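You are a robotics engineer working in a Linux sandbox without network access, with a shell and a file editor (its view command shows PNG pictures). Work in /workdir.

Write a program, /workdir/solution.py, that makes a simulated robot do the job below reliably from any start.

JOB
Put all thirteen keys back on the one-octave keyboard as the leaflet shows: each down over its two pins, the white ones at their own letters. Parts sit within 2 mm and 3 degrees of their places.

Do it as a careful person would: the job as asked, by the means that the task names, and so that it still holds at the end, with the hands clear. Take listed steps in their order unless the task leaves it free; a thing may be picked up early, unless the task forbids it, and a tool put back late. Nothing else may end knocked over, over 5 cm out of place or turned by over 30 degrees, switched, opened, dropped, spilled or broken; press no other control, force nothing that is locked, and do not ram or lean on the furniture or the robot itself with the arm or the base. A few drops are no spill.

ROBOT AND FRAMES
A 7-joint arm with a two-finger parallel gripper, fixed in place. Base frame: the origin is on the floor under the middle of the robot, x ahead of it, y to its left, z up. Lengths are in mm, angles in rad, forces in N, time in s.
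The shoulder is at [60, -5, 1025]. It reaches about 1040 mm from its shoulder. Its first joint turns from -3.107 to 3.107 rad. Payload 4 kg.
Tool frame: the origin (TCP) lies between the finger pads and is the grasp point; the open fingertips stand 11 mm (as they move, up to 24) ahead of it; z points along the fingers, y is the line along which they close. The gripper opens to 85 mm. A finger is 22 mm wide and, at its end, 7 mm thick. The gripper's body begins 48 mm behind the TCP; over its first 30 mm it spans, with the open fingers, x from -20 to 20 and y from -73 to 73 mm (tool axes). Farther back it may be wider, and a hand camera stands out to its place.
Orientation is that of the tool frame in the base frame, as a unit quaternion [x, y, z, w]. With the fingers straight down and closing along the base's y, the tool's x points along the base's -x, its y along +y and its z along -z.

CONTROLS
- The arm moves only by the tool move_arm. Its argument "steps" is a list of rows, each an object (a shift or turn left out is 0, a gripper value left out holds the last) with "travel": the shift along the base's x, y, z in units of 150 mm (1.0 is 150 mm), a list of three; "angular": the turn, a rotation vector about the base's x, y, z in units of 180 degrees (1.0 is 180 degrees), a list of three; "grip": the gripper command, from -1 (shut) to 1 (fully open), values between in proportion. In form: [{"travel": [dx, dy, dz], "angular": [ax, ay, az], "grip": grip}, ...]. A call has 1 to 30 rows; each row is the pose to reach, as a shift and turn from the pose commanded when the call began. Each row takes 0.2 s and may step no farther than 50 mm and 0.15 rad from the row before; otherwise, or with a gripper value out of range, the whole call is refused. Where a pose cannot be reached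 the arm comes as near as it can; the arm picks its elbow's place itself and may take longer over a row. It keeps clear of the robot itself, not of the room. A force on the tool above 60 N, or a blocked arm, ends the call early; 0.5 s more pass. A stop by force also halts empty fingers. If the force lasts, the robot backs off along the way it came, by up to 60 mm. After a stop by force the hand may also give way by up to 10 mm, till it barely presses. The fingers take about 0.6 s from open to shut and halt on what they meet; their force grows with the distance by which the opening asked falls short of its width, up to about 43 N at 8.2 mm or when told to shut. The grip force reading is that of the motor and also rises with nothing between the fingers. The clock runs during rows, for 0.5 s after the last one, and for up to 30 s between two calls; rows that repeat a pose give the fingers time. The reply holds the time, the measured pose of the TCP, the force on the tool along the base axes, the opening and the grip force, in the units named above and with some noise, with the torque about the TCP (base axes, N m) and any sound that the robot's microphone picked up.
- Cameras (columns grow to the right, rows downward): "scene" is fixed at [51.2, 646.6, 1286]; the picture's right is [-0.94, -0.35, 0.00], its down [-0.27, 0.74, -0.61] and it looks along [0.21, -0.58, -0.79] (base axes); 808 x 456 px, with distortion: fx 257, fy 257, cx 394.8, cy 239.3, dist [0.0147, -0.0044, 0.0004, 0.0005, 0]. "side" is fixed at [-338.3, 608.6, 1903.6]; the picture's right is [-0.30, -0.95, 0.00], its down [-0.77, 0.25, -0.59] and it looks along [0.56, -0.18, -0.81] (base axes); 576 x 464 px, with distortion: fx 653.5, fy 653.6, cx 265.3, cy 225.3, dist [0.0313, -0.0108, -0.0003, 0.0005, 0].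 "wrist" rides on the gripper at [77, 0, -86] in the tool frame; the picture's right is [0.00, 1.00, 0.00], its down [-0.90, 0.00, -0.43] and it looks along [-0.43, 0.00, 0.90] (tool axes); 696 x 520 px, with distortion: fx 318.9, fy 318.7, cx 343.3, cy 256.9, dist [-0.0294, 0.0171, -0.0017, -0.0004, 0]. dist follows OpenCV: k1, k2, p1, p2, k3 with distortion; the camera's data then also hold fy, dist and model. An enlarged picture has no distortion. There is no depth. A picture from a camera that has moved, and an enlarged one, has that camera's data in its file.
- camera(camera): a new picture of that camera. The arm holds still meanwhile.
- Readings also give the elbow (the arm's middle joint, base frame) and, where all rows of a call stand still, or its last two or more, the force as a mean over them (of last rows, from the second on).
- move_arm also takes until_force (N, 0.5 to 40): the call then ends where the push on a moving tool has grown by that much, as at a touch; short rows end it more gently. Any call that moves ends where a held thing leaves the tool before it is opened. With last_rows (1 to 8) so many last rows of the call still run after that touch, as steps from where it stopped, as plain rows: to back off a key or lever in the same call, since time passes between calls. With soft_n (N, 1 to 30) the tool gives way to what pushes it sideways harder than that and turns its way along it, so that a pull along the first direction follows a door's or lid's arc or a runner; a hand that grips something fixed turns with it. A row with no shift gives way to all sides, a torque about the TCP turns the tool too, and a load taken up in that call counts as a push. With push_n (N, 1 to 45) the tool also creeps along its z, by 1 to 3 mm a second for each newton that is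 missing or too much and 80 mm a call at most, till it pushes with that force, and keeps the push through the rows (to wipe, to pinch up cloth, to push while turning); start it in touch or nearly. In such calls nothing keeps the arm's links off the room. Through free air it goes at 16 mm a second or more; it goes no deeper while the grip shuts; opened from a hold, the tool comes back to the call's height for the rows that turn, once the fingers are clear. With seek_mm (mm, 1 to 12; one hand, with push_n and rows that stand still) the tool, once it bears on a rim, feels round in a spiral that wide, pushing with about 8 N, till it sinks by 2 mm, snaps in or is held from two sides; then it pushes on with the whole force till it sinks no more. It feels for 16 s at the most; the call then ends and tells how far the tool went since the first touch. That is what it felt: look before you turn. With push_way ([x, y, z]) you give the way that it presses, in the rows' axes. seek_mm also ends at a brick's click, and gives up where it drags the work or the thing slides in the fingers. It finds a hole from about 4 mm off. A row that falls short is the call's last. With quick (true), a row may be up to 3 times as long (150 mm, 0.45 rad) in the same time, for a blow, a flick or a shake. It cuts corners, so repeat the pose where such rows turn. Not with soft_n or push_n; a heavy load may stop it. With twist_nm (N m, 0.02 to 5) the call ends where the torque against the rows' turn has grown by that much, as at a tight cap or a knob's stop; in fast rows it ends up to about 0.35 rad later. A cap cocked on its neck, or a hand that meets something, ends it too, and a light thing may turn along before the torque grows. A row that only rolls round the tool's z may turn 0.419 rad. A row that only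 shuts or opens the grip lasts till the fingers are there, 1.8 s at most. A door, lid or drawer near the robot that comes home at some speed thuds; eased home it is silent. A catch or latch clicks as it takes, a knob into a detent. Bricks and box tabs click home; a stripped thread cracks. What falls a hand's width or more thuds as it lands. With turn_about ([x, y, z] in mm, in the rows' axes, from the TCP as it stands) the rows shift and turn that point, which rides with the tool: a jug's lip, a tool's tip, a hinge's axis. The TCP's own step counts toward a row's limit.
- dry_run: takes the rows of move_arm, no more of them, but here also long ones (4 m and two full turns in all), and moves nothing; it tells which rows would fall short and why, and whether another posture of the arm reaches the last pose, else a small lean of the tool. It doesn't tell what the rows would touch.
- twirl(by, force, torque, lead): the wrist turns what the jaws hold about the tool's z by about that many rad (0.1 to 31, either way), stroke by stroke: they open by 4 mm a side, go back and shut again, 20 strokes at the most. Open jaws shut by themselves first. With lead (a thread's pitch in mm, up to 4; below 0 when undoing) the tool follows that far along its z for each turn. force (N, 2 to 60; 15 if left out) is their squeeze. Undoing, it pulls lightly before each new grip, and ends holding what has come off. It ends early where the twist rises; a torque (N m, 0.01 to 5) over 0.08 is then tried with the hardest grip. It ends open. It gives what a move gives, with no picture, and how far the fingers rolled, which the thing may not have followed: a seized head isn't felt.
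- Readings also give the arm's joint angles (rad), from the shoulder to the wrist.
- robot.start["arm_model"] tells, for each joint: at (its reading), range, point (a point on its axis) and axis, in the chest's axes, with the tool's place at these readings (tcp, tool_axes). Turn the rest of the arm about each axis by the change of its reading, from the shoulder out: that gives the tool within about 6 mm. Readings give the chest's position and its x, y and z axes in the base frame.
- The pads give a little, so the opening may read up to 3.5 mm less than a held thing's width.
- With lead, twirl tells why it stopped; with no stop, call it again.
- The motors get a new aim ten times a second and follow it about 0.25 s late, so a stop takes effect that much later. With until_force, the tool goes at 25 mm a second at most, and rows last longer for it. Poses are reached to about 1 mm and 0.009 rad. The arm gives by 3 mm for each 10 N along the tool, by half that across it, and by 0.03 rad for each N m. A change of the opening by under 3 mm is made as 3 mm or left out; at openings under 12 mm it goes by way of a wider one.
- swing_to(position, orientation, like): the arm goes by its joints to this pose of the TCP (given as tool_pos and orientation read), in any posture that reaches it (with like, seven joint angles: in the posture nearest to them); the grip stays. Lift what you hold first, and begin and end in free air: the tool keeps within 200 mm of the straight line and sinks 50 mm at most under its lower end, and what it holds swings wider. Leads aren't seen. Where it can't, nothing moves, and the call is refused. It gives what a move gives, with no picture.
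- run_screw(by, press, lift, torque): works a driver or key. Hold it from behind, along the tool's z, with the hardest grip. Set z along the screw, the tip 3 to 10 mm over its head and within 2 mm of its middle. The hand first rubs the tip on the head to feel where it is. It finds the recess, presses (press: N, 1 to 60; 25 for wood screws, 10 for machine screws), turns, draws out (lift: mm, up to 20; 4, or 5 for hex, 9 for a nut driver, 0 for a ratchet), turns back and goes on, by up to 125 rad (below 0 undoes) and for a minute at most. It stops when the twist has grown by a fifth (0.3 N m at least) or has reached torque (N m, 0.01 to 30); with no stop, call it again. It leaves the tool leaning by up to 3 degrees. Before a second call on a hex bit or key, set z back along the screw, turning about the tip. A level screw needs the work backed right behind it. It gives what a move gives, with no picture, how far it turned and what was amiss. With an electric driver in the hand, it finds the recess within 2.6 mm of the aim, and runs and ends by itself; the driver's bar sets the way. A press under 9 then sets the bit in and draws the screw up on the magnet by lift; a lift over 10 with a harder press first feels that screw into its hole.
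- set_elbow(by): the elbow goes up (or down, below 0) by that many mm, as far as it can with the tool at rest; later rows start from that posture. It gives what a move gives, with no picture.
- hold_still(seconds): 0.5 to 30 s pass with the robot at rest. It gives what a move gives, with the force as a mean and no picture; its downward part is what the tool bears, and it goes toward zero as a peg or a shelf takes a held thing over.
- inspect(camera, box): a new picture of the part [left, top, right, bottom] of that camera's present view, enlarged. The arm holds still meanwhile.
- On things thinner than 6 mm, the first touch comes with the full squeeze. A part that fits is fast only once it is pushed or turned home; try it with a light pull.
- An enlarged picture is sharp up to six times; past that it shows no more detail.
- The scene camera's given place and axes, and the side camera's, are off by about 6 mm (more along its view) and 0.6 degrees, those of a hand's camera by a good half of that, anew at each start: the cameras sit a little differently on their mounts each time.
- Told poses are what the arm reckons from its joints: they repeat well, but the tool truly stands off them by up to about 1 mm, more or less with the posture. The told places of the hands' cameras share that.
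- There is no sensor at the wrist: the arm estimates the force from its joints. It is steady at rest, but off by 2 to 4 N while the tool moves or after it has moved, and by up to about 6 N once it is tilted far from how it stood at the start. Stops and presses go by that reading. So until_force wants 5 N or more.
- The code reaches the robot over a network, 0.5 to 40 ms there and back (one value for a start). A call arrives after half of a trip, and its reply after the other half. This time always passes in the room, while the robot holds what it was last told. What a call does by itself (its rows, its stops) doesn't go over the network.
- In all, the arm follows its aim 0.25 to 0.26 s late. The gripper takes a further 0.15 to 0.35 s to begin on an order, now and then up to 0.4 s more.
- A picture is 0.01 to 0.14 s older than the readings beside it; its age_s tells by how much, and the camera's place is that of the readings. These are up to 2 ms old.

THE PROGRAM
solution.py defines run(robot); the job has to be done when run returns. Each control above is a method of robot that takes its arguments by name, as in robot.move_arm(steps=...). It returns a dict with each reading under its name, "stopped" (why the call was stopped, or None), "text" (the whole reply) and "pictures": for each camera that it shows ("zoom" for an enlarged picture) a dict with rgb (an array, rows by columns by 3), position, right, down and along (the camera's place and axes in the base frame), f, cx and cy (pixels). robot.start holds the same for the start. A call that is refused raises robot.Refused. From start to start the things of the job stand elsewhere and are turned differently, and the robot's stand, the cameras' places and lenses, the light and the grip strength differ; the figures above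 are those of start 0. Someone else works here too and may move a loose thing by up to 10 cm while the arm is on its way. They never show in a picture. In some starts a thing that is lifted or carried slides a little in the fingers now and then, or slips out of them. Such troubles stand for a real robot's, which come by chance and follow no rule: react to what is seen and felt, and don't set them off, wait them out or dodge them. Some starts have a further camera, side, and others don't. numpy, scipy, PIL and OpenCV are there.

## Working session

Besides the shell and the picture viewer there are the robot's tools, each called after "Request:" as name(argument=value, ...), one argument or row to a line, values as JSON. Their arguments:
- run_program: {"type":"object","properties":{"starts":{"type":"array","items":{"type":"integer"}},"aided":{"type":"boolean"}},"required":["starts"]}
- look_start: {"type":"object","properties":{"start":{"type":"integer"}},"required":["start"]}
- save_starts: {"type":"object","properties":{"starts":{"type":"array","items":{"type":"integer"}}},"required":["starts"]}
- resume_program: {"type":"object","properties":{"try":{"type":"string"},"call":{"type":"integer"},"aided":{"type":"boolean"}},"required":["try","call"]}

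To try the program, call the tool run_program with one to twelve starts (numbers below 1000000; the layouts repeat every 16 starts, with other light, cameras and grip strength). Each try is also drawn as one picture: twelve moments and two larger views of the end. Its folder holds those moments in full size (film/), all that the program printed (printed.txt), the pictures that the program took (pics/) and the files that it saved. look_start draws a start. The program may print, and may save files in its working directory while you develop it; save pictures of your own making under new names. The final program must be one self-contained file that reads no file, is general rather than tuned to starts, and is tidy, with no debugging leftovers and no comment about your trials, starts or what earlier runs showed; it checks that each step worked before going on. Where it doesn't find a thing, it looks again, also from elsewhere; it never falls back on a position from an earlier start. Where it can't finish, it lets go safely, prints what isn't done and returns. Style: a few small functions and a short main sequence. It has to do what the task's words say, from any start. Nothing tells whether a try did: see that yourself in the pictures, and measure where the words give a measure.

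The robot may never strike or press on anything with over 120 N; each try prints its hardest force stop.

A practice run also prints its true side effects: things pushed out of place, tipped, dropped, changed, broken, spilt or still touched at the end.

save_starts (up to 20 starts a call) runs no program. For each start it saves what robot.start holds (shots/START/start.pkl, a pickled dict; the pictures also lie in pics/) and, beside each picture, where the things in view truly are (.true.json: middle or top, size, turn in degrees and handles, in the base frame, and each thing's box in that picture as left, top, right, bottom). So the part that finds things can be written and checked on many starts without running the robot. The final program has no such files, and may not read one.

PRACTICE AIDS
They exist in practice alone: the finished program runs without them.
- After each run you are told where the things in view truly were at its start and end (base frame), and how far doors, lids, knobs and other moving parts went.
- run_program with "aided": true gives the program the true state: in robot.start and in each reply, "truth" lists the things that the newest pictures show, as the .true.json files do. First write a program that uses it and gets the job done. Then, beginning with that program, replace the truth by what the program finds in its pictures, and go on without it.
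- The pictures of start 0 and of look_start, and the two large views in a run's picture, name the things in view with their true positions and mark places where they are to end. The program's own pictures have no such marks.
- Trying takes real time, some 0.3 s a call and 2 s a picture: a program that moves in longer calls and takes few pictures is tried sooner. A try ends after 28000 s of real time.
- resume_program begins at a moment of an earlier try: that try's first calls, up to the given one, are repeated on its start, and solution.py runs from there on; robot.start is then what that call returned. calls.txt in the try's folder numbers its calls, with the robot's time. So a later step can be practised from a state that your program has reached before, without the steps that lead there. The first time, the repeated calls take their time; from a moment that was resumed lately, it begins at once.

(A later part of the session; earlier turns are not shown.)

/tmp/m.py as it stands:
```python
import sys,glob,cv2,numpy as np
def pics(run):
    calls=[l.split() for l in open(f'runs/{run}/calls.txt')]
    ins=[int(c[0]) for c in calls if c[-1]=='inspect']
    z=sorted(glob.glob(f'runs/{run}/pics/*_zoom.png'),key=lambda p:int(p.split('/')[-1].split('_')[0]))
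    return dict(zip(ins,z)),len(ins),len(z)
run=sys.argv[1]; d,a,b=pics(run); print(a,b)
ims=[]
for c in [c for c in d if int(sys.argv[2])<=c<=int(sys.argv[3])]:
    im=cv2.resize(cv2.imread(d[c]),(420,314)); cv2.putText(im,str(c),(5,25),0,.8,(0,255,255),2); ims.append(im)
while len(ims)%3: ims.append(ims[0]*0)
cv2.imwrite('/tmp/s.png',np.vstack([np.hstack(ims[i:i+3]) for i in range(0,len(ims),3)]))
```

```bash
cd /workdir; sed -i 's/(420,314)/(240,180)/; s/len(ims)%3/len(ims)%6/; s/ims\[i:i+3\]/ims[i:i+6]/; s/len(ims),3)/len(ims),6)/' /tmp/m.py; python3 /tmp/m.py 043_start30051 216 330; cp /tmp/s.png /tmp/s1.png; python3 /tmp/m.py 043_start30034 300 420
```

```text
168 168
179 179
```

View /tmp/s1.png

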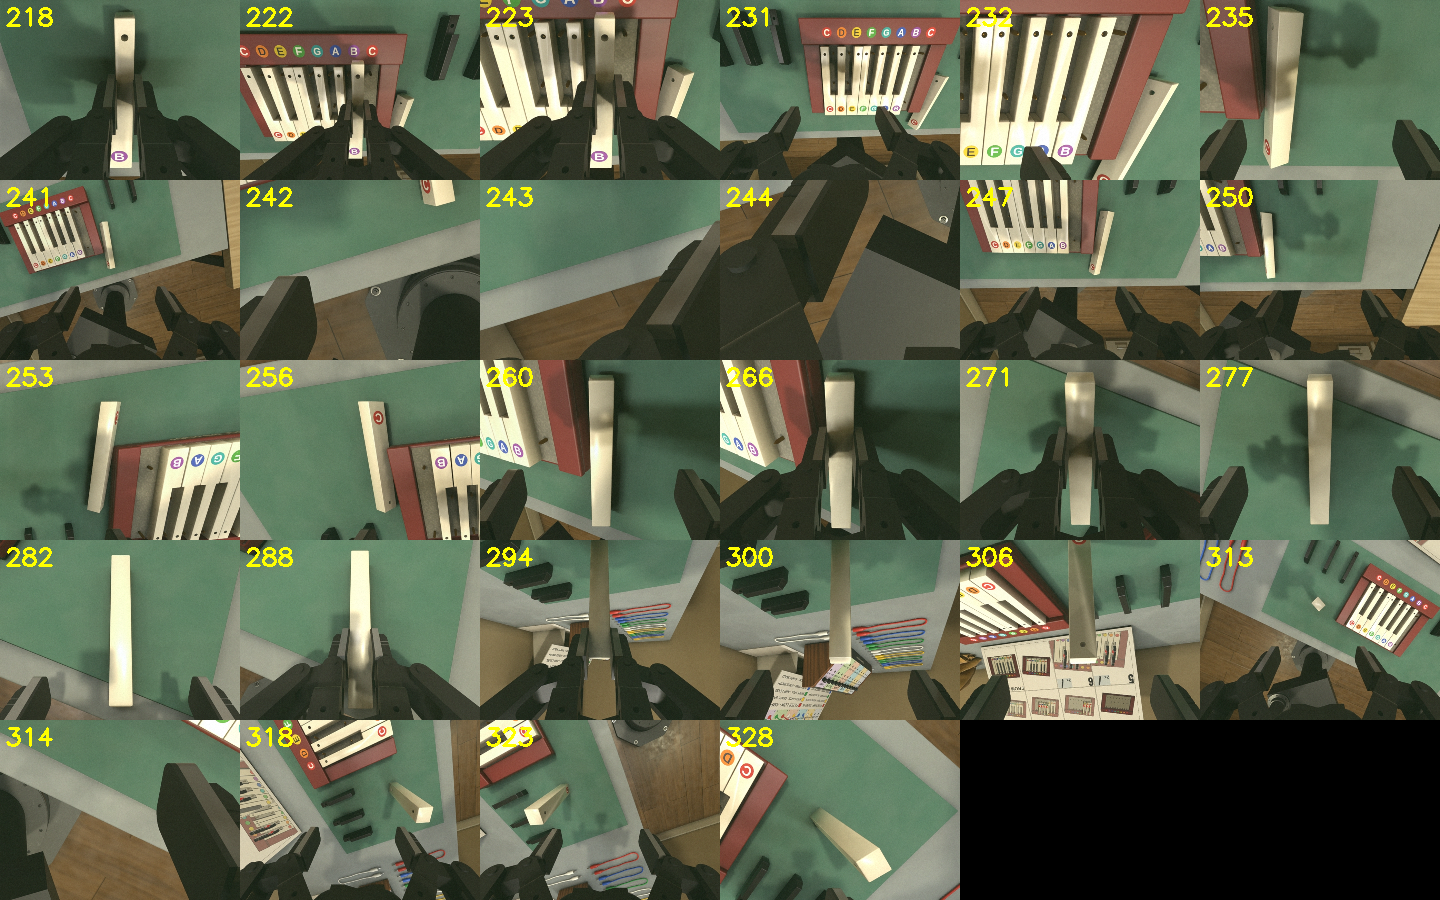

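View /tmp/s.png

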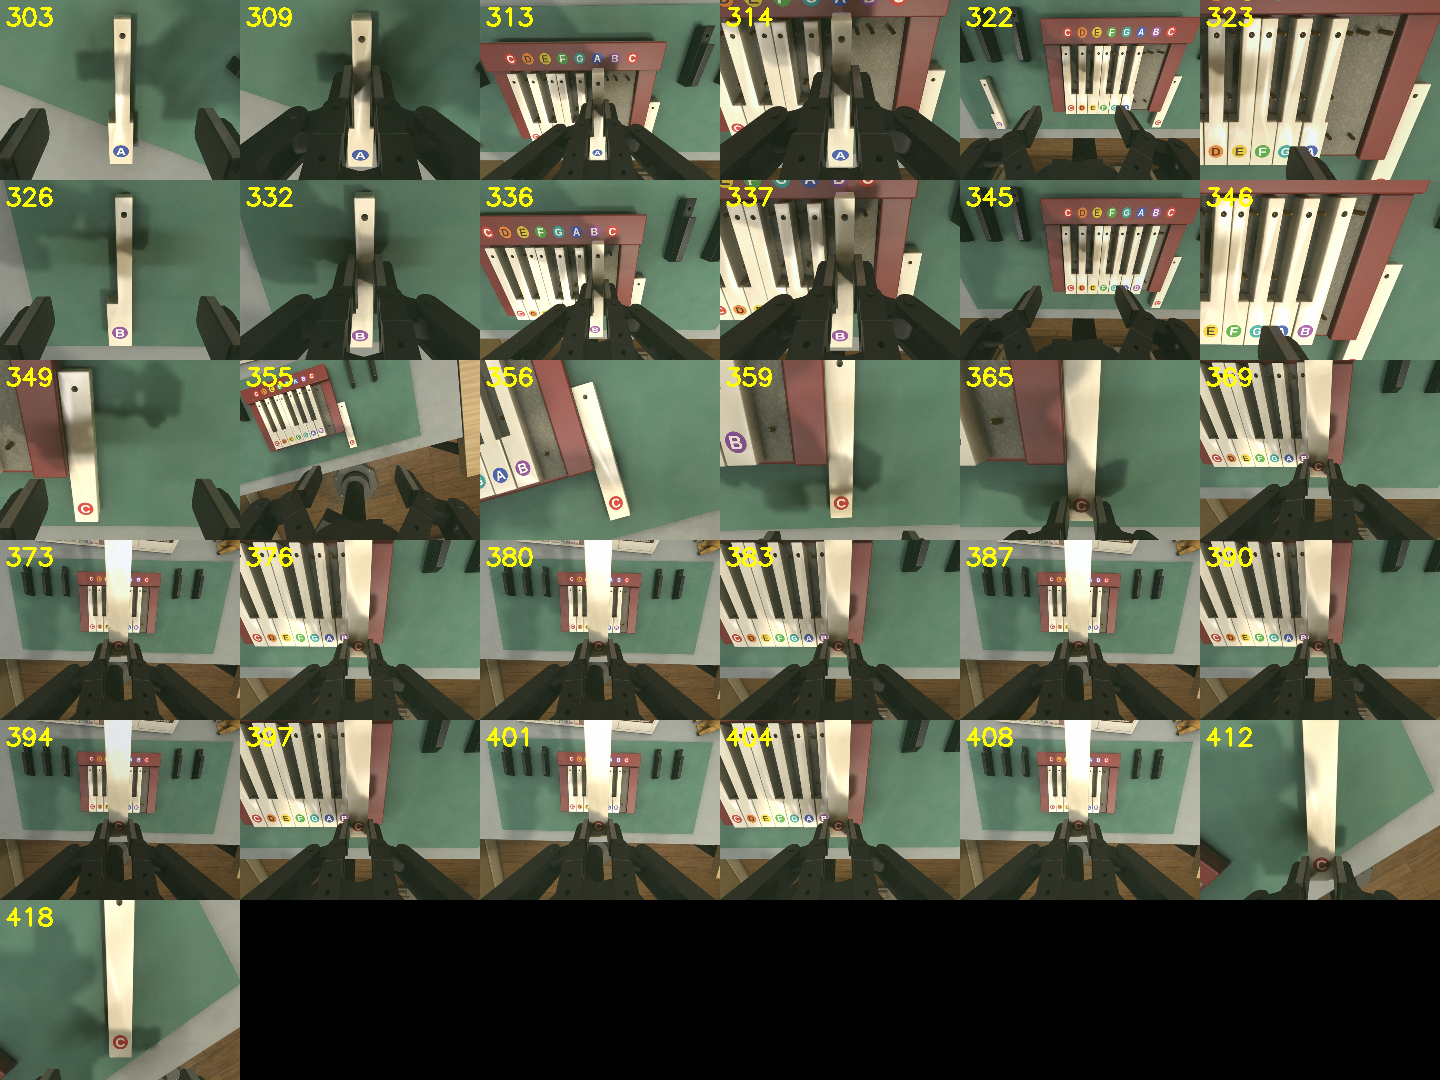

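Request:
run_program(
  starts=[30136,30153,30170,30187,30204,30221,30238,30255],
  aided=false,
)

```text
start 30136: the program ran to its end; ended at 490 s after 429 calls; force stops 0; side effects: none; picture: runs/044_start30136/film.png
truly, at the start (base frame, mm): keyboard chassis middle [458.0, 341.0, 764.0], turned -45.0 degrees; white key middle [556.0, 126.0, 755.0], turned -45.0 degrees; white key middle [243.0, 438.0, 755.0], turned -45.0 degrees; white key middle [630.0, 52.0, 755.0], turned -45.0 degrees; white key middle [139.0, 540.0, 754.0], turned -159.0 degrees; white key middle [280.0, 401.0, 755.0], turned -45.0 degrees; white key middle [593.0, 89.0, 755.0], turned -45.0 degrees; white key middle [207.0, 475.0, 755.0], turned -45.0 degrees; white key middle [519.0, 162.0, 755.0], turned -45.0 degrees; black key middle [259.0, 622.0, 761.0], turned 30.0 degrees; black key middle [342.0, 550.0, 761.0], turned -45.0 degrees; black key middle [385.0, 507.0, 761.0], turned -45.0 degrees; black key middle [603.0, 269.0, 761.0], turned -36.0 degrees; black key middle [666.0, 208.0, 761.0], turned 79.0 degrees; work mat middle [446.0, 328.0, 743.0], turned -45.0 degrees
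truly, at the end (base frame, mm): keyboard chassis middle [458.0, 341.0, 764.0], turned -45.0 degrees; white key middle [387.0, 386.0, 775.0], turned -45.0 degrees; white key middle [404.0, 370.0, 775.0], turned -45.0 degrees; white key middle [421.0, 353.0, 775.0], turned -45.0 degrees; white key middle [437.0, 336.0, 775.0], turned -45.0 degrees; white key middle [454.0, 320.0, 775.0], turned -45.0 degrees; white key middle [471.0, 304.0, 775.0], turned -45.0 degrees; white key middle [488.0, 287.0, 775.0], turned -45.0 degrees; white key middle [504.0, 270.0, 775.0], turned -45.0 degrees; black key middle [500.0, 311.0, 781.0], turned -45.0 degrees; black key middle [462.0, 349.0, 781.0], turned -45.0 degrees; black key middle [433.0, 378.0, 781.0], turned -45.0 degrees; black key middle [413.0, 398.0, 781.0], turned -45.0 degrees; black key middle [481.0, 330.0, 781.0], turned -45.0 degrees; work mat middle [446.0, 328.0, 743.0], turned -45.0 degrees; leaflet middle [656.0, 553.0, 873.0], turned -52.0 degrees
A: the fingers did not close on it as planned
A: it is no longer where it was seen
All thirteen keys are in their seats.

start 30153: the program ran to its end; ended at 504 s after 415 calls; force stops 0; side effects: none; picture: runs/044_start30153/film.png
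truly, at the start (base frame, mm): keyboard chassis middle [482.0, 414.0, 764.0], turned -142.0 degrees; white key middle [593.0, 238.0, 755.0], turned -45.0 degrees; white key middle [280.0, 550.0, 755.0], turned -45.0 degrees; white key middle [666.0, 164.0, 755.0], turned -45.0 degrees; white key middle [206.0, 624.0, 755.0], turned -45.0 degrees; white key middle [317.0, 513.0, 755.0], turned -45.0 degrees; white key middle [629.0, 201.0, 755.0], turned -45.0 degrees; white key middle [243.0, 587.0, 755.0], turned -45.0 degrees; white key middle [556.0, 274.0, 755.0], turned -45.0 degrees; black key middle [289.0, 739.0, 761.0], turned -86.0 degrees; black key middle [379.0, 662.0, 761.0], turned -45.0 degrees; black key middle [421.0, 619.0, 761.0], turned -45.0 degrees; black key middle [672.0, 368.0, 761.0], turned -45.0 degrees; black key middle [718.0, 322.0, 761.0], turned -45.0 degrees; work mat middle [482.0, 440.0, 743.0], turned -45.0 degrees
truly, at the end (base frame, mm): keyboard chassis middle [482.0, 414.0, 764.0], turned -142.0 degrees; white key middle [535.0, 479.0, 775.0], turned -142.0 degrees; white key middle [517.0, 464.0, 775.0], turned -142.0 degrees; white key middle [499.0, 449.0, 775.0], turned -142.0 degrees; white key middle [480.0, 435.0, 775.0], turned -142.0 degrees; white key middle [461.0, 421.0, 775.0], turned -142.0 degrees; white key middle [442.0, 406.0, 775.0], turned -142.0 degrees; white key middle [424.0, 392.0, 775.0], turned -142.0 degrees; white key middle [406.0, 377.0, 775.0], turned -142.0 degrees; black key middle [447.0, 377.0, 781.0], turned -142.0 degrees; black key middle [468.0, 393.0, 781.0], turned -142.0 degrees; black key middle [522.0, 435.0, 781.0], turned -142.0 degrees; black key middle [544.0, 452.0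, 781.0], turned -142.0 degrees; black key middle [489.0, 409.0, 781.0], turned -142.0 degrees; work mat middle [482.0, 440.0, 743.0], turned -45.0 degrees; leaflet middle [656.0, 672.0, 873.0], turned -45.0 degrees
All thirteen keys are in their seats.

start 30170: the program ran to its end; ended at 473 s after 410 calls; force stops 0; side effects: none; picture: runs/044_start30170/film.png
truly, at the start (base frame, mm): keyboard chassis middle [530.0, 417.0, 764.0], turned -45.0 degrees; white key middle [628.0, 202.0, 755.0], turned -45.0 degrees; white key middle [315.0, 515.0, 755.0], turned -45.0 degrees; white key middle [739.0, 107.0, 755.0], turned -162.0 degrees; white key middle [242.0, 588.0, 755.0], turned -45.0 degrees; white key middle [352.0, 478.0, 755.0], turned -45.0 degrees; white key middle [665.0, 165.0, 755.0], turned -45.0 degrees; white key middle [279.0, 552.0, 755.0], turned -45.0 degrees; white key middle [591.0, 239.0, 755.0], turned -45.0 degrees; black key middle [372.0, 669.0, 761.0], turned -45.0 degrees; black key middle [414.0, 626.0, 761.0], turned -45.0 degrees; black key middle [457.0, 584.0, 761.0], turned -45.0 degrees; black key middle [708.0, 333.0, 761.0], turned -45.0 degrees; black key middle [754.0, 287.0, 761.0], turned -45.0 degrees; work mat middle [518.0, 404.0, 743.0], turned -45.0 degrees
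truly, at the end (base frame, mm): keyboard chassis middle [530.0, 417.0, 764.0], turned -45.0 degrees; white key middle [459.0, 463.0, 775.0], turned -45.0 degrees; white key middle [475.0, 446.0, 775.0], turned -45.0 degrees; white key middle [493.0, 429.0, 775.0], turned -45.0 degrees; white key middle [509.0, 413.0, 775.0], turned -45.0 degrees; white key middle [526.0, 396.0, 775.0], turned -45.0 degrees; white key middle [542.0, 380.0, 775.0], turned -45.0 degrees; white key middle [560.0, 363.0, 775.0], turned -45.0 degrees; white key middle [576.0, 346.0, 775.0], turned -45.0 degrees; black key middle [572.0, 387.0, 781.0], turned -45.0 degrees; black key middle [534.0, 425.0, 781.0], turned -45.0 degrees; black key middle [484.0, 474.0, 781.0], turned -45.0 degrees; black key middle [504.0, 455.0, 781.0], turned -45.0 degrees; black key middle [553.0, 406.0, 781.0], turned -45.0 degrees; work mat middle [518.0, 404.0, 743.0], turned -45.0 degrees; leaflet middle [726.0, 636.0, 873.0], turned -47.0 degrees
All thirteen keys are in their seats.

start 30187: the program ran to its end; ended at 513 s after 438 calls; force stops 0; side effects: none; picture: runs/044_start30187/film.png
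truly, at the start (base frame, mm): keyboard chassis middle [390.0, 350.0, 764.0], turned 20.0 degrees; white key middle [522.0, 167.0, 755.0], turned -45.0 degrees; white key middle [209.0, 479.0, 755.0], turned -45.0 degrees; white key middle [595.0, 20.0, 754.0], turned -128.0 degrees; white key middle [136.0, 553.0, 755.0], turned -45.0 degrees; white key middle [246.0, 443.0, 755.0], turned -45.0 degrees; white key middle [559.0, 130.0, 755.0], turned -45.0 degrees; white key middle [173.0, 516.0, 755.0], turned -45.0 degrees; white key middle [485.0, 204.0, 755.0], turned -45.0 degrees; black key middle [234.0, 647.0, 761.0], turned -21.0 degrees; black key middle [308.0, 591.0, 761.0], turned -45.0 degrees; black key middle [351.0, 549.0, 761.0], turned -45.0 degrees; black key middle [602.0, 298.0, 761.0], turned -45.0 degrees; black key middle [648.0, 252.0, 761.0], turned -45.0 degrees; work mat middle [412.0, 369.0, 743.0], turned -45.0 degrees
truly, at the end (base frame, mm): keyboard chassis middle [390.0, 350.0, 764.0], turned 21.0 degrees; white key middle [319.0, 304.0, 775.0], turned 21.0 degrees; white key middle [341.0, 312.0, 775.0], turned 21.0 degrees; white key middle [364.0, 320.0, 775.0], turned 20.0 degrees; white key middle [385.0, 329.0, 775.0], turned 21.0 degrees; white key middle [408.0, 337.0, 775.0], turned 20.0 degrees; white key middle [429.0, 345.0, 775.0], turned 20.0 degrees; white key middle [452.0, 354.0, 775.0], turned 21.0 degrees; white key middle [473.0, 362.0, 775.0], turned 20.0 degrees; black key middle [435.0, 375.0, 781.0], turned 21.0 degrees; black key middle [410.0, 366.0, 781.0], turned 20.0 degrees; black key middle [384.0, 356.0, 781.0], turned 21.0 degrees; black key middle [320.0, 332.0, 781.0], turned 20.0 degrees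; black key middle [346.0, 342.0, 781.0], turned 21.0 degrees; work mat middle [412.0, 369.0, 743.0], turned -45.0 degrees; leaflet middle [603.0, 604.0, 873.0], turned -37.0 degrees
All thirteen keys are in their seats.

start 30204: the program ran to its end; ended at 467 s after 400 calls; force stops 0; side effects: none; picture: runs/044_start30204/film.png
truly, at the start (base frame, mm): keyboard chassis middle [519.0, 416.0, 764.0], turned -45.0 degrees; white key middle [617.0, 201.0, 755.0], turned -45.0 degrees; white key middle [304.0, 512.0, 755.0], turned -45.0 degrees; white key middle [691.0, 128.0, 755.0], turned -45.0 degrees; white key middle [202.0, 600.0, 755.0], turned 133.0 degrees; white key middle [341.0, 476.0, 755.0], turned -45.0 degrees; white key middle [654.0, 164.0, 755.0], turned -45.0 degrees; white key middle [267.0, 549.0, 755.0], turned -45.0 degrees; white key middle [580.0, 238.0, 755.0], turned -45.0 degrees; black key middle [360.0, 667.0, 761.0], turned -45.0 degrees; black key middle [402.0, 624.0, 761.0], turned -45.0 degrees; black key middle [445.0, 582.0, 761.0], turned -45.0 degrees; black key middle [697.0, 332.0, 761.0], turned -45.0 degrees; black key middle [743.0, 286.0, 761.0], turned -45.0 degrees; work mat middle [506.0, 403.0, 743.0], turned -45.0 degrees
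truly, at the end (base frame, mm): keyboard chassis middle [519.0, 416.0, 764.0], turned -45.0 degrees; white key middle [448.0, 461.0, 775.0], turned -45.0 degrees; white key middle [464.0, 445.0, 775.0], turned -45.0 degrees; white key middle [482.0, 428.0, 775.0], turned -45.0 degrees; white key middle [498.0, 411.0, 775.0], turned -45.0 degrees; white key middle [514.0, 395.0, 775.0], turned -45.0 degrees; white key middle [531.0, 378.0, 775.0], turned -45.0 degrees; white key middle [548.0, 361.0, 775.0], turned -45.0 degrees; white key middle [565.0, 345.0, 775.0], turned -45.0 degrees; black key middle [560.0, 386.0, 781.0], turned -45.0 degrees; black key middle [522.0, 424.0, 781.0], turned -45.0 degrees; black key middle [473.0, 473.0, 781.0], turned -45.0 degrees; black key middle [493.0, 453.0, 781.0], turned -45.0 degrees; black key middle [542.0, 405.0, 781.0], turned -45.0 degrees; work mat middle [506.0, 403.0, 743.0], turned -45.0 degrees; leaflet middle [695.0, 642.0, 873.0], turned -40.0 degrees
All thirteen keys are in their seats.

start 30221: the program ran to its end; ended at 518 s after 441 calls; force stops 0; side effects: none; picture: runs/044_start30221/film.png
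truly, at the start (base frame, mm): keyboard chassis middle [378.0, 346.0, 764.0], turned -45.0 degrees; white key middle [477.0, 131.0, 755.0], turned -45.0 degrees; white key middle [163.0, 443.0, 755.0], turned -45.0 degrees; white key middle [564.0, 4.0, 754.0], turned -138.0 degrees; white key middle [89.0, 516.0, 755.0], turned -45.0 degrees; white key middle [200.0, 406.0, 755.0], turned -45.0 degrees; white key middle [514.0, 95.0, 755.0], turned -45.0 degrees; white key middle [126.0, 479.0, 755.0], turned -45.0 degrees; white key middle [440.0, 168.0, 755.0], turned -45.0 degrees; black key middle [219.0, 597.0, 761.0], turned -45.0 degrees; black key middle [262.0, 555.0, 761.0], turned -45.0 degrees; black key middle [304.0, 513.0, 761.0], turned -45.0 degrees; black key middle [556.0, 262.0, 761.0], turned -45.0 degrees; black key middle [602.0, 217.0, 761.0], turned -45.0 degrees; work mat middle [366.0, 333.0, 743.0], turned -45.0 degrees; leaflet middle [614.0, 505.0, 873.0], turned -44.0 degrees
truly, at the end (base frame, mm): keyboard chassis middle [378.0, 346.0, 764.0], turned -45.0 degrees; white key middle [307.0, 392.0, 775.0], turned -45.0 degrees; white key middle [324.0, 375.0, 775.0], turned -45.0 degrees; white key middle [341.0, 358.0, 775.0], turned -45.0 degrees; white key middle [357.0, 342.0, 775.0], turned -45.0 degrees; white key middle [373.0, 325.0, 775.0], turned -45.0 degrees; white key middle [390.0, 309.0, 775.0], turned -45.0 degrees; white key middle [407.0, 292.0, 775.0], turned -45.0 degrees; white key middle [424.0, 275.0, 775.0], turned -45.0 degrees; black key middle [419.0, 316.0, 781.0], turned -45.0 degrees; black key middle [382.0, 354.0, 781.0], turned -45.0 degrees; black key middle [332.0, 403.0, 781.0], turned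 -45.0 degrees; black key middle [352.0, 383.0, 781.0], turned -45.0 degrees; black key middle [400.0, 335.0, 781.0], turned -45.0 degrees; work mat middle [366.0, 333.0, 743.0], turned -45.0 degrees; leaflet middle [614.0, 505.0, 873.0], turned -44.0 degrees
B: it slipped out of the fingers
All thirteen keys are in their seats.

start 30238: the program ran to its end; ended at 506 s after 404 calls; force stops 0; side effects: none; picture: runs/044_start30238/film.png
truly, at the start (base frame, mm): keyboard chassis middle [358.0, 365.0, 764.0], turned 44.0 degrees; white key middle [522.0, 167.0, 755.0], turned -45.0 degrees; white key middle [209.0, 479.0, 755.0], turned -45.0 degrees; white key middle [633.0, 59.0, 754.0], turned -112.0 degrees; white key middle [103.0, 535.0, 755.0], turned 149.0 degrees; white key middle [246.0, 443.0, 755.0], turned -45.0 degrees; white key middle [559.0, 130.0, 755.0], turned -45.0 degrees; white key middle [173.0, 516.0, 755.0], turned -45.0 degrees; white key middle [485.0, 204.0, 755.0], turned -45.0 degrees; black key middle [227.0, 664.0, 761.0], turned 57.0 degrees; black key middle [308.0, 591.0, 761.0], turned -45.0 degrees; black key middle [351.0, 549.0, 761.0], turned -45.0 degrees; black key middle [562.0, 309.0, 761.0], turned -112.0 degrees; black key middle [648.0, 252.0, 761.0], turned -45.0 degrees
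truly, at the end (base frame, mm): keyboard chassis middle [358.0, 365.0, 764.0], turned 44.0 degrees; white key middle [312.0, 294.0, 775.0], turned 44.0 degrees; white key middle [328.0, 311.0, 775.0], turned 44.0 degrees; white key middle [345.0, 327.0, 775.0], turned 44.0 degrees; white key middle [361.0, 344.0, 775.0], turned 44.0 degrees; white key middle [378.0, 360.0, 775.0], turned 44.0 degrees; white key middle [396.0, 376.0, 775.0], turned 44.0 degrees; white key middle [412.0, 394.0, 775.0], turned 45.0 degrees; white key middle [429.0, 410.0, 775.0], turned 44.0 degrees; black key middle [389.0, 406.0, 781.0], turned 45.0 degrees; black key middle [350.0, 368.0, 781.0], turned 44.0 degrees; black key middle [300.0, 320.0, 781.0], turned 45.0 degrees; black key middle [320.0, 339.0, 781.0], turned 44.0 degrees; black key middle [369.0, 387.0, 781.0], turned 44.0 degrees; work mat middle [412.0, 369.0, 743.0], turned -45.0 degrees; leaflet middle [631.0, 559.0, 873.0], turned -50.0 degrees
All thirteen keys are in their seats.

start 30255: the program ran to its end; ended at 523 s after 443 calls; force stops 0; side effects: none; picture: runs/044_start30255/film.png
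truly, at the start (base frame, mm): keyboard chassis middle [530.0, 346.0, 764.0], turned -45.0 degrees; white key middle [628.0, 132.0, 755.0], turned -45.0 degrees; white key middle [315.0, 444.0, 755.0], turned -45.0 degrees; white key middle [713.0, 27.0, 756.0], turned -9.0 degrees; white key middle [151.0, 562.0, 749.0], turned -19.0 degrees; white key middle [352.0, 407.0, 755.0], turned -45.0 degrees; white key middle [665.0, 95.0, 755.0], turned -45.0 degrees; white key middle [279.0, 481.0, 755.0], turned -45.0 degrees; white key middle [591.0, 168.0, 755.0], turned -45.0 degrees; black key middle [372.0, 598.0, 761.0], turned -45.0 degrees; black key middle [414.0, 556.0, 761.0], turned -45.0 degrees; black key middle [457.0, 513.0, 761.0], turned -45.0 degrees; black key middle [708.0, 262.0, 761.0], turned -45.0 degrees; black key middle [754.0, 216.0, 761.0], turned -45.0 degrees; work mat middle [518.0, 334.0, 743.0], turned -45.0 degrees
truly, at the end (base frame, mm): keyboard chassis middle [530.0, 346.0, 764.0], turned -45.0 degrees; white key middle [459.0, 392.0, 775.0], turned -45.0 degrees; white key middle [476.0, 376.0, 775.0], turned -45.0 degrees; white key middle [493.0, 359.0, 775.0], turned -45.0 degrees; white key middle [509.0, 343.0, 775.0], turned -45.0 degrees; white key middle [526.0, 326.0, 775.0], turned -45.0 degrees; white key middle [542.0, 309.0, 775.0], turned -45.0 degrees; white key middle [560.0, 292.0, 775.0], turned -45.0 degrees; white key middle [575.0, 275.0, 775.0], turned -45.0 degrees; black key middle [572.0, 316.0, 781.0], turned -45.0 degrees; black key middle [534.0, 355.0, 781.0], turned -45.0 degrees; black key middle [484.0, 403.0, 781.0], turned -45.0 degrees; black key middle [505.0, 384.0, 781.0], turned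 -45.0 degrees; black key middle [553.0, 336.0, 781.0], turned -45.0 degrees; work mat middle [518.0, 334.0, 743.0], turned -45.0 degrees; leaflet middle [719.0, 542.0, 873.0], turned -48.0 degrees
A: the fingers did not close on it as planned
A: it is no longer where it was seen
All thirteen keys are in their seats.
```

```bash
cd /workdir; python3 - <<'E'
import re
s=open('/tmp/chk.py').read()
D='''D={
30000:"530 417 -45|459 463 476 446 492 429 509 413 526 397 542 380 560 363 576 346 571 388 534 425 485 474 504 454 553 406",
30017:"475 470 56|443 392 457 411 470 431 483 450 496 470 510 490 523 509 536 529 496 516 482 494 443 438 427 415 466 472",
30034:"495 453 -45|424 498 441 481 458 465 474 448 490 432 507 415 524 398 540 382 536 423 498 461 449 510 469 490 517 442",
30051:"402 389 -47|333 437 349 420 365 403 381 386 397 369 413 352 429 334 445 317 442 358 406 397 358 448 377 428 424 378",
30068:"387 298 -158|457 345 435 336 413 328 392 318 370 310 348 302 326 293 304 284 343 271 368 281 432 307 458 317 393 291",
30085:"513 372 -128|549 448 535 430 520 411 506 393 492 374 478 355 462 336 448 318 505 348 546 403 564 425 521 370 489 327",
30102:"394 393 46|350 321 366 338 383 355 399 372 415 389 431 406 448 423 464 440 405 416 386 396 339 346 357 366 423 435",
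30119:"469 472 -131|510 546 494 529 479 510 464 493 448 476 433 457 417 439 402 421 442 429 460 449 505 501 523 522 478 469",
30136:"458 341 -45|387 386 404 370 421 353 437 336 454 320 471 304 488 287 504 270 500 311 462 349 433 378 413 398 481 330",
30153:"482 414 -142|535 479 517 464 499 449 480 435 461 421 442 406 424 392 406 377 447 377 468 393 522 435 544 452 489 409",
30170:"530 417 -45|459 463 475 446 493 429 509 413 526 396 542 380 560 363 576 346 572 387 534 425 484 474 504 455 553 406",
30187:"390 350 21|319 304 341 312 364 320 385 329 408 337 429 345 452 354 473 362 435 375 410 366 384 356 320 332 346 342",
30204:"519 416 -45|448 461 464 445 482 428 498 411 514 395 531 378 548 361 565 345 560 386 522 424 473 473 493 453 542 405",
30221:"378 346 -45|307 392 324 375 341 358 357 342 373 325 390 309 407 292 424 275 419 316 382 354 332 403 352 383 400 335",
30238:"358 365 44|312 294 328 311 345 327 361 344 378 360 396 376 412 394 429 410 389 406 350 368 300 320 320 339 369 387",
30255:"530 346 -45|459 392 476 376 493 359 509 343 526 326 542 309 560 292 575 275 572 316 534 355 484 403 505 384 553 336"}'''
exec(re.sub(r'D=\{.*?\}',D,s,count=1,flags=re.S))
E
md5sum solution.py; grep -n -i -E "open\(|pickle|truth|inject|debug" solution.py; python3 -c "
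import cv2; cv2.imwrite('/tmp/s.png',cv2.imread('runs/044_start30221/film.png')[600:])"
```

```text
30000 worst 1.2 mm mean [0.  0.4]
30017 worst 1.1 mm mean [0.1 0.4]
30034 worst 0.9 mm mean [ 0.1 -0.3]
30051 worst 1.1 mm mean [-0.3  0.4]
30068 worst 1.4 mm mean [-0.1  0.5]
30085 worst 1.1 mm mean [-0.  -0.1]
30102 worst 1.3 mm mean [ 0.1 -0.1]
30119 worst 1.1 mm mean [-0.4  0.3]
30136 worst 1.2 mm mean [0.5 0.4]
30153 worst 1.2 mm mean [ 0.5 -0. ]
30170 worst 1.2 mm mean [0.1 0.3]
30187 worst 1.0 mm mean [ 0.1 -0.2]
30204 worst 0.8 mm mean [ 0.1 -0.2]
30221 worst 0.7 mm mean [-0.   0.1]
30238 worst 1.4 mm mean [-0.3  0.1]
30255 worst 1.4 mm mean [-0.2  0.7]
41a7c6399147db647a15e15fa262c27f  solution.py
```

View /tmp/s.png

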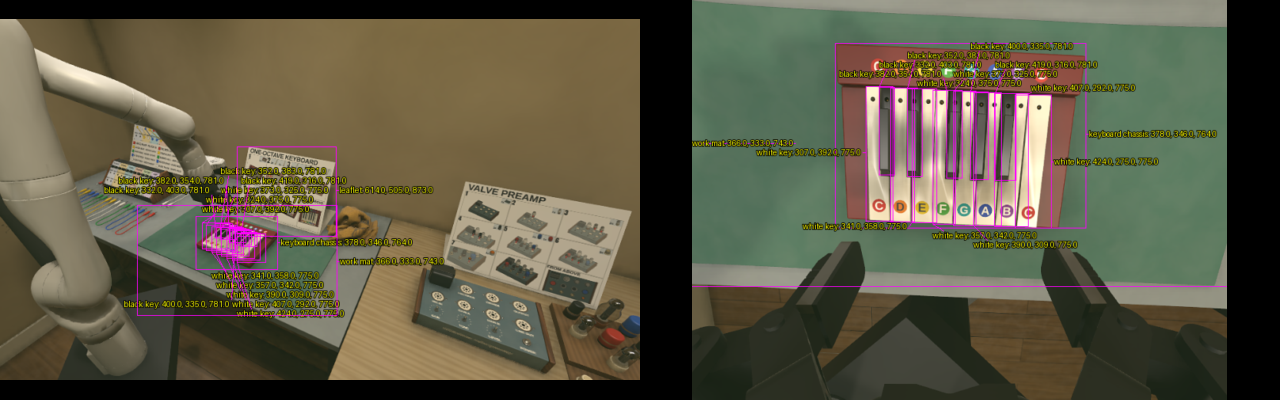

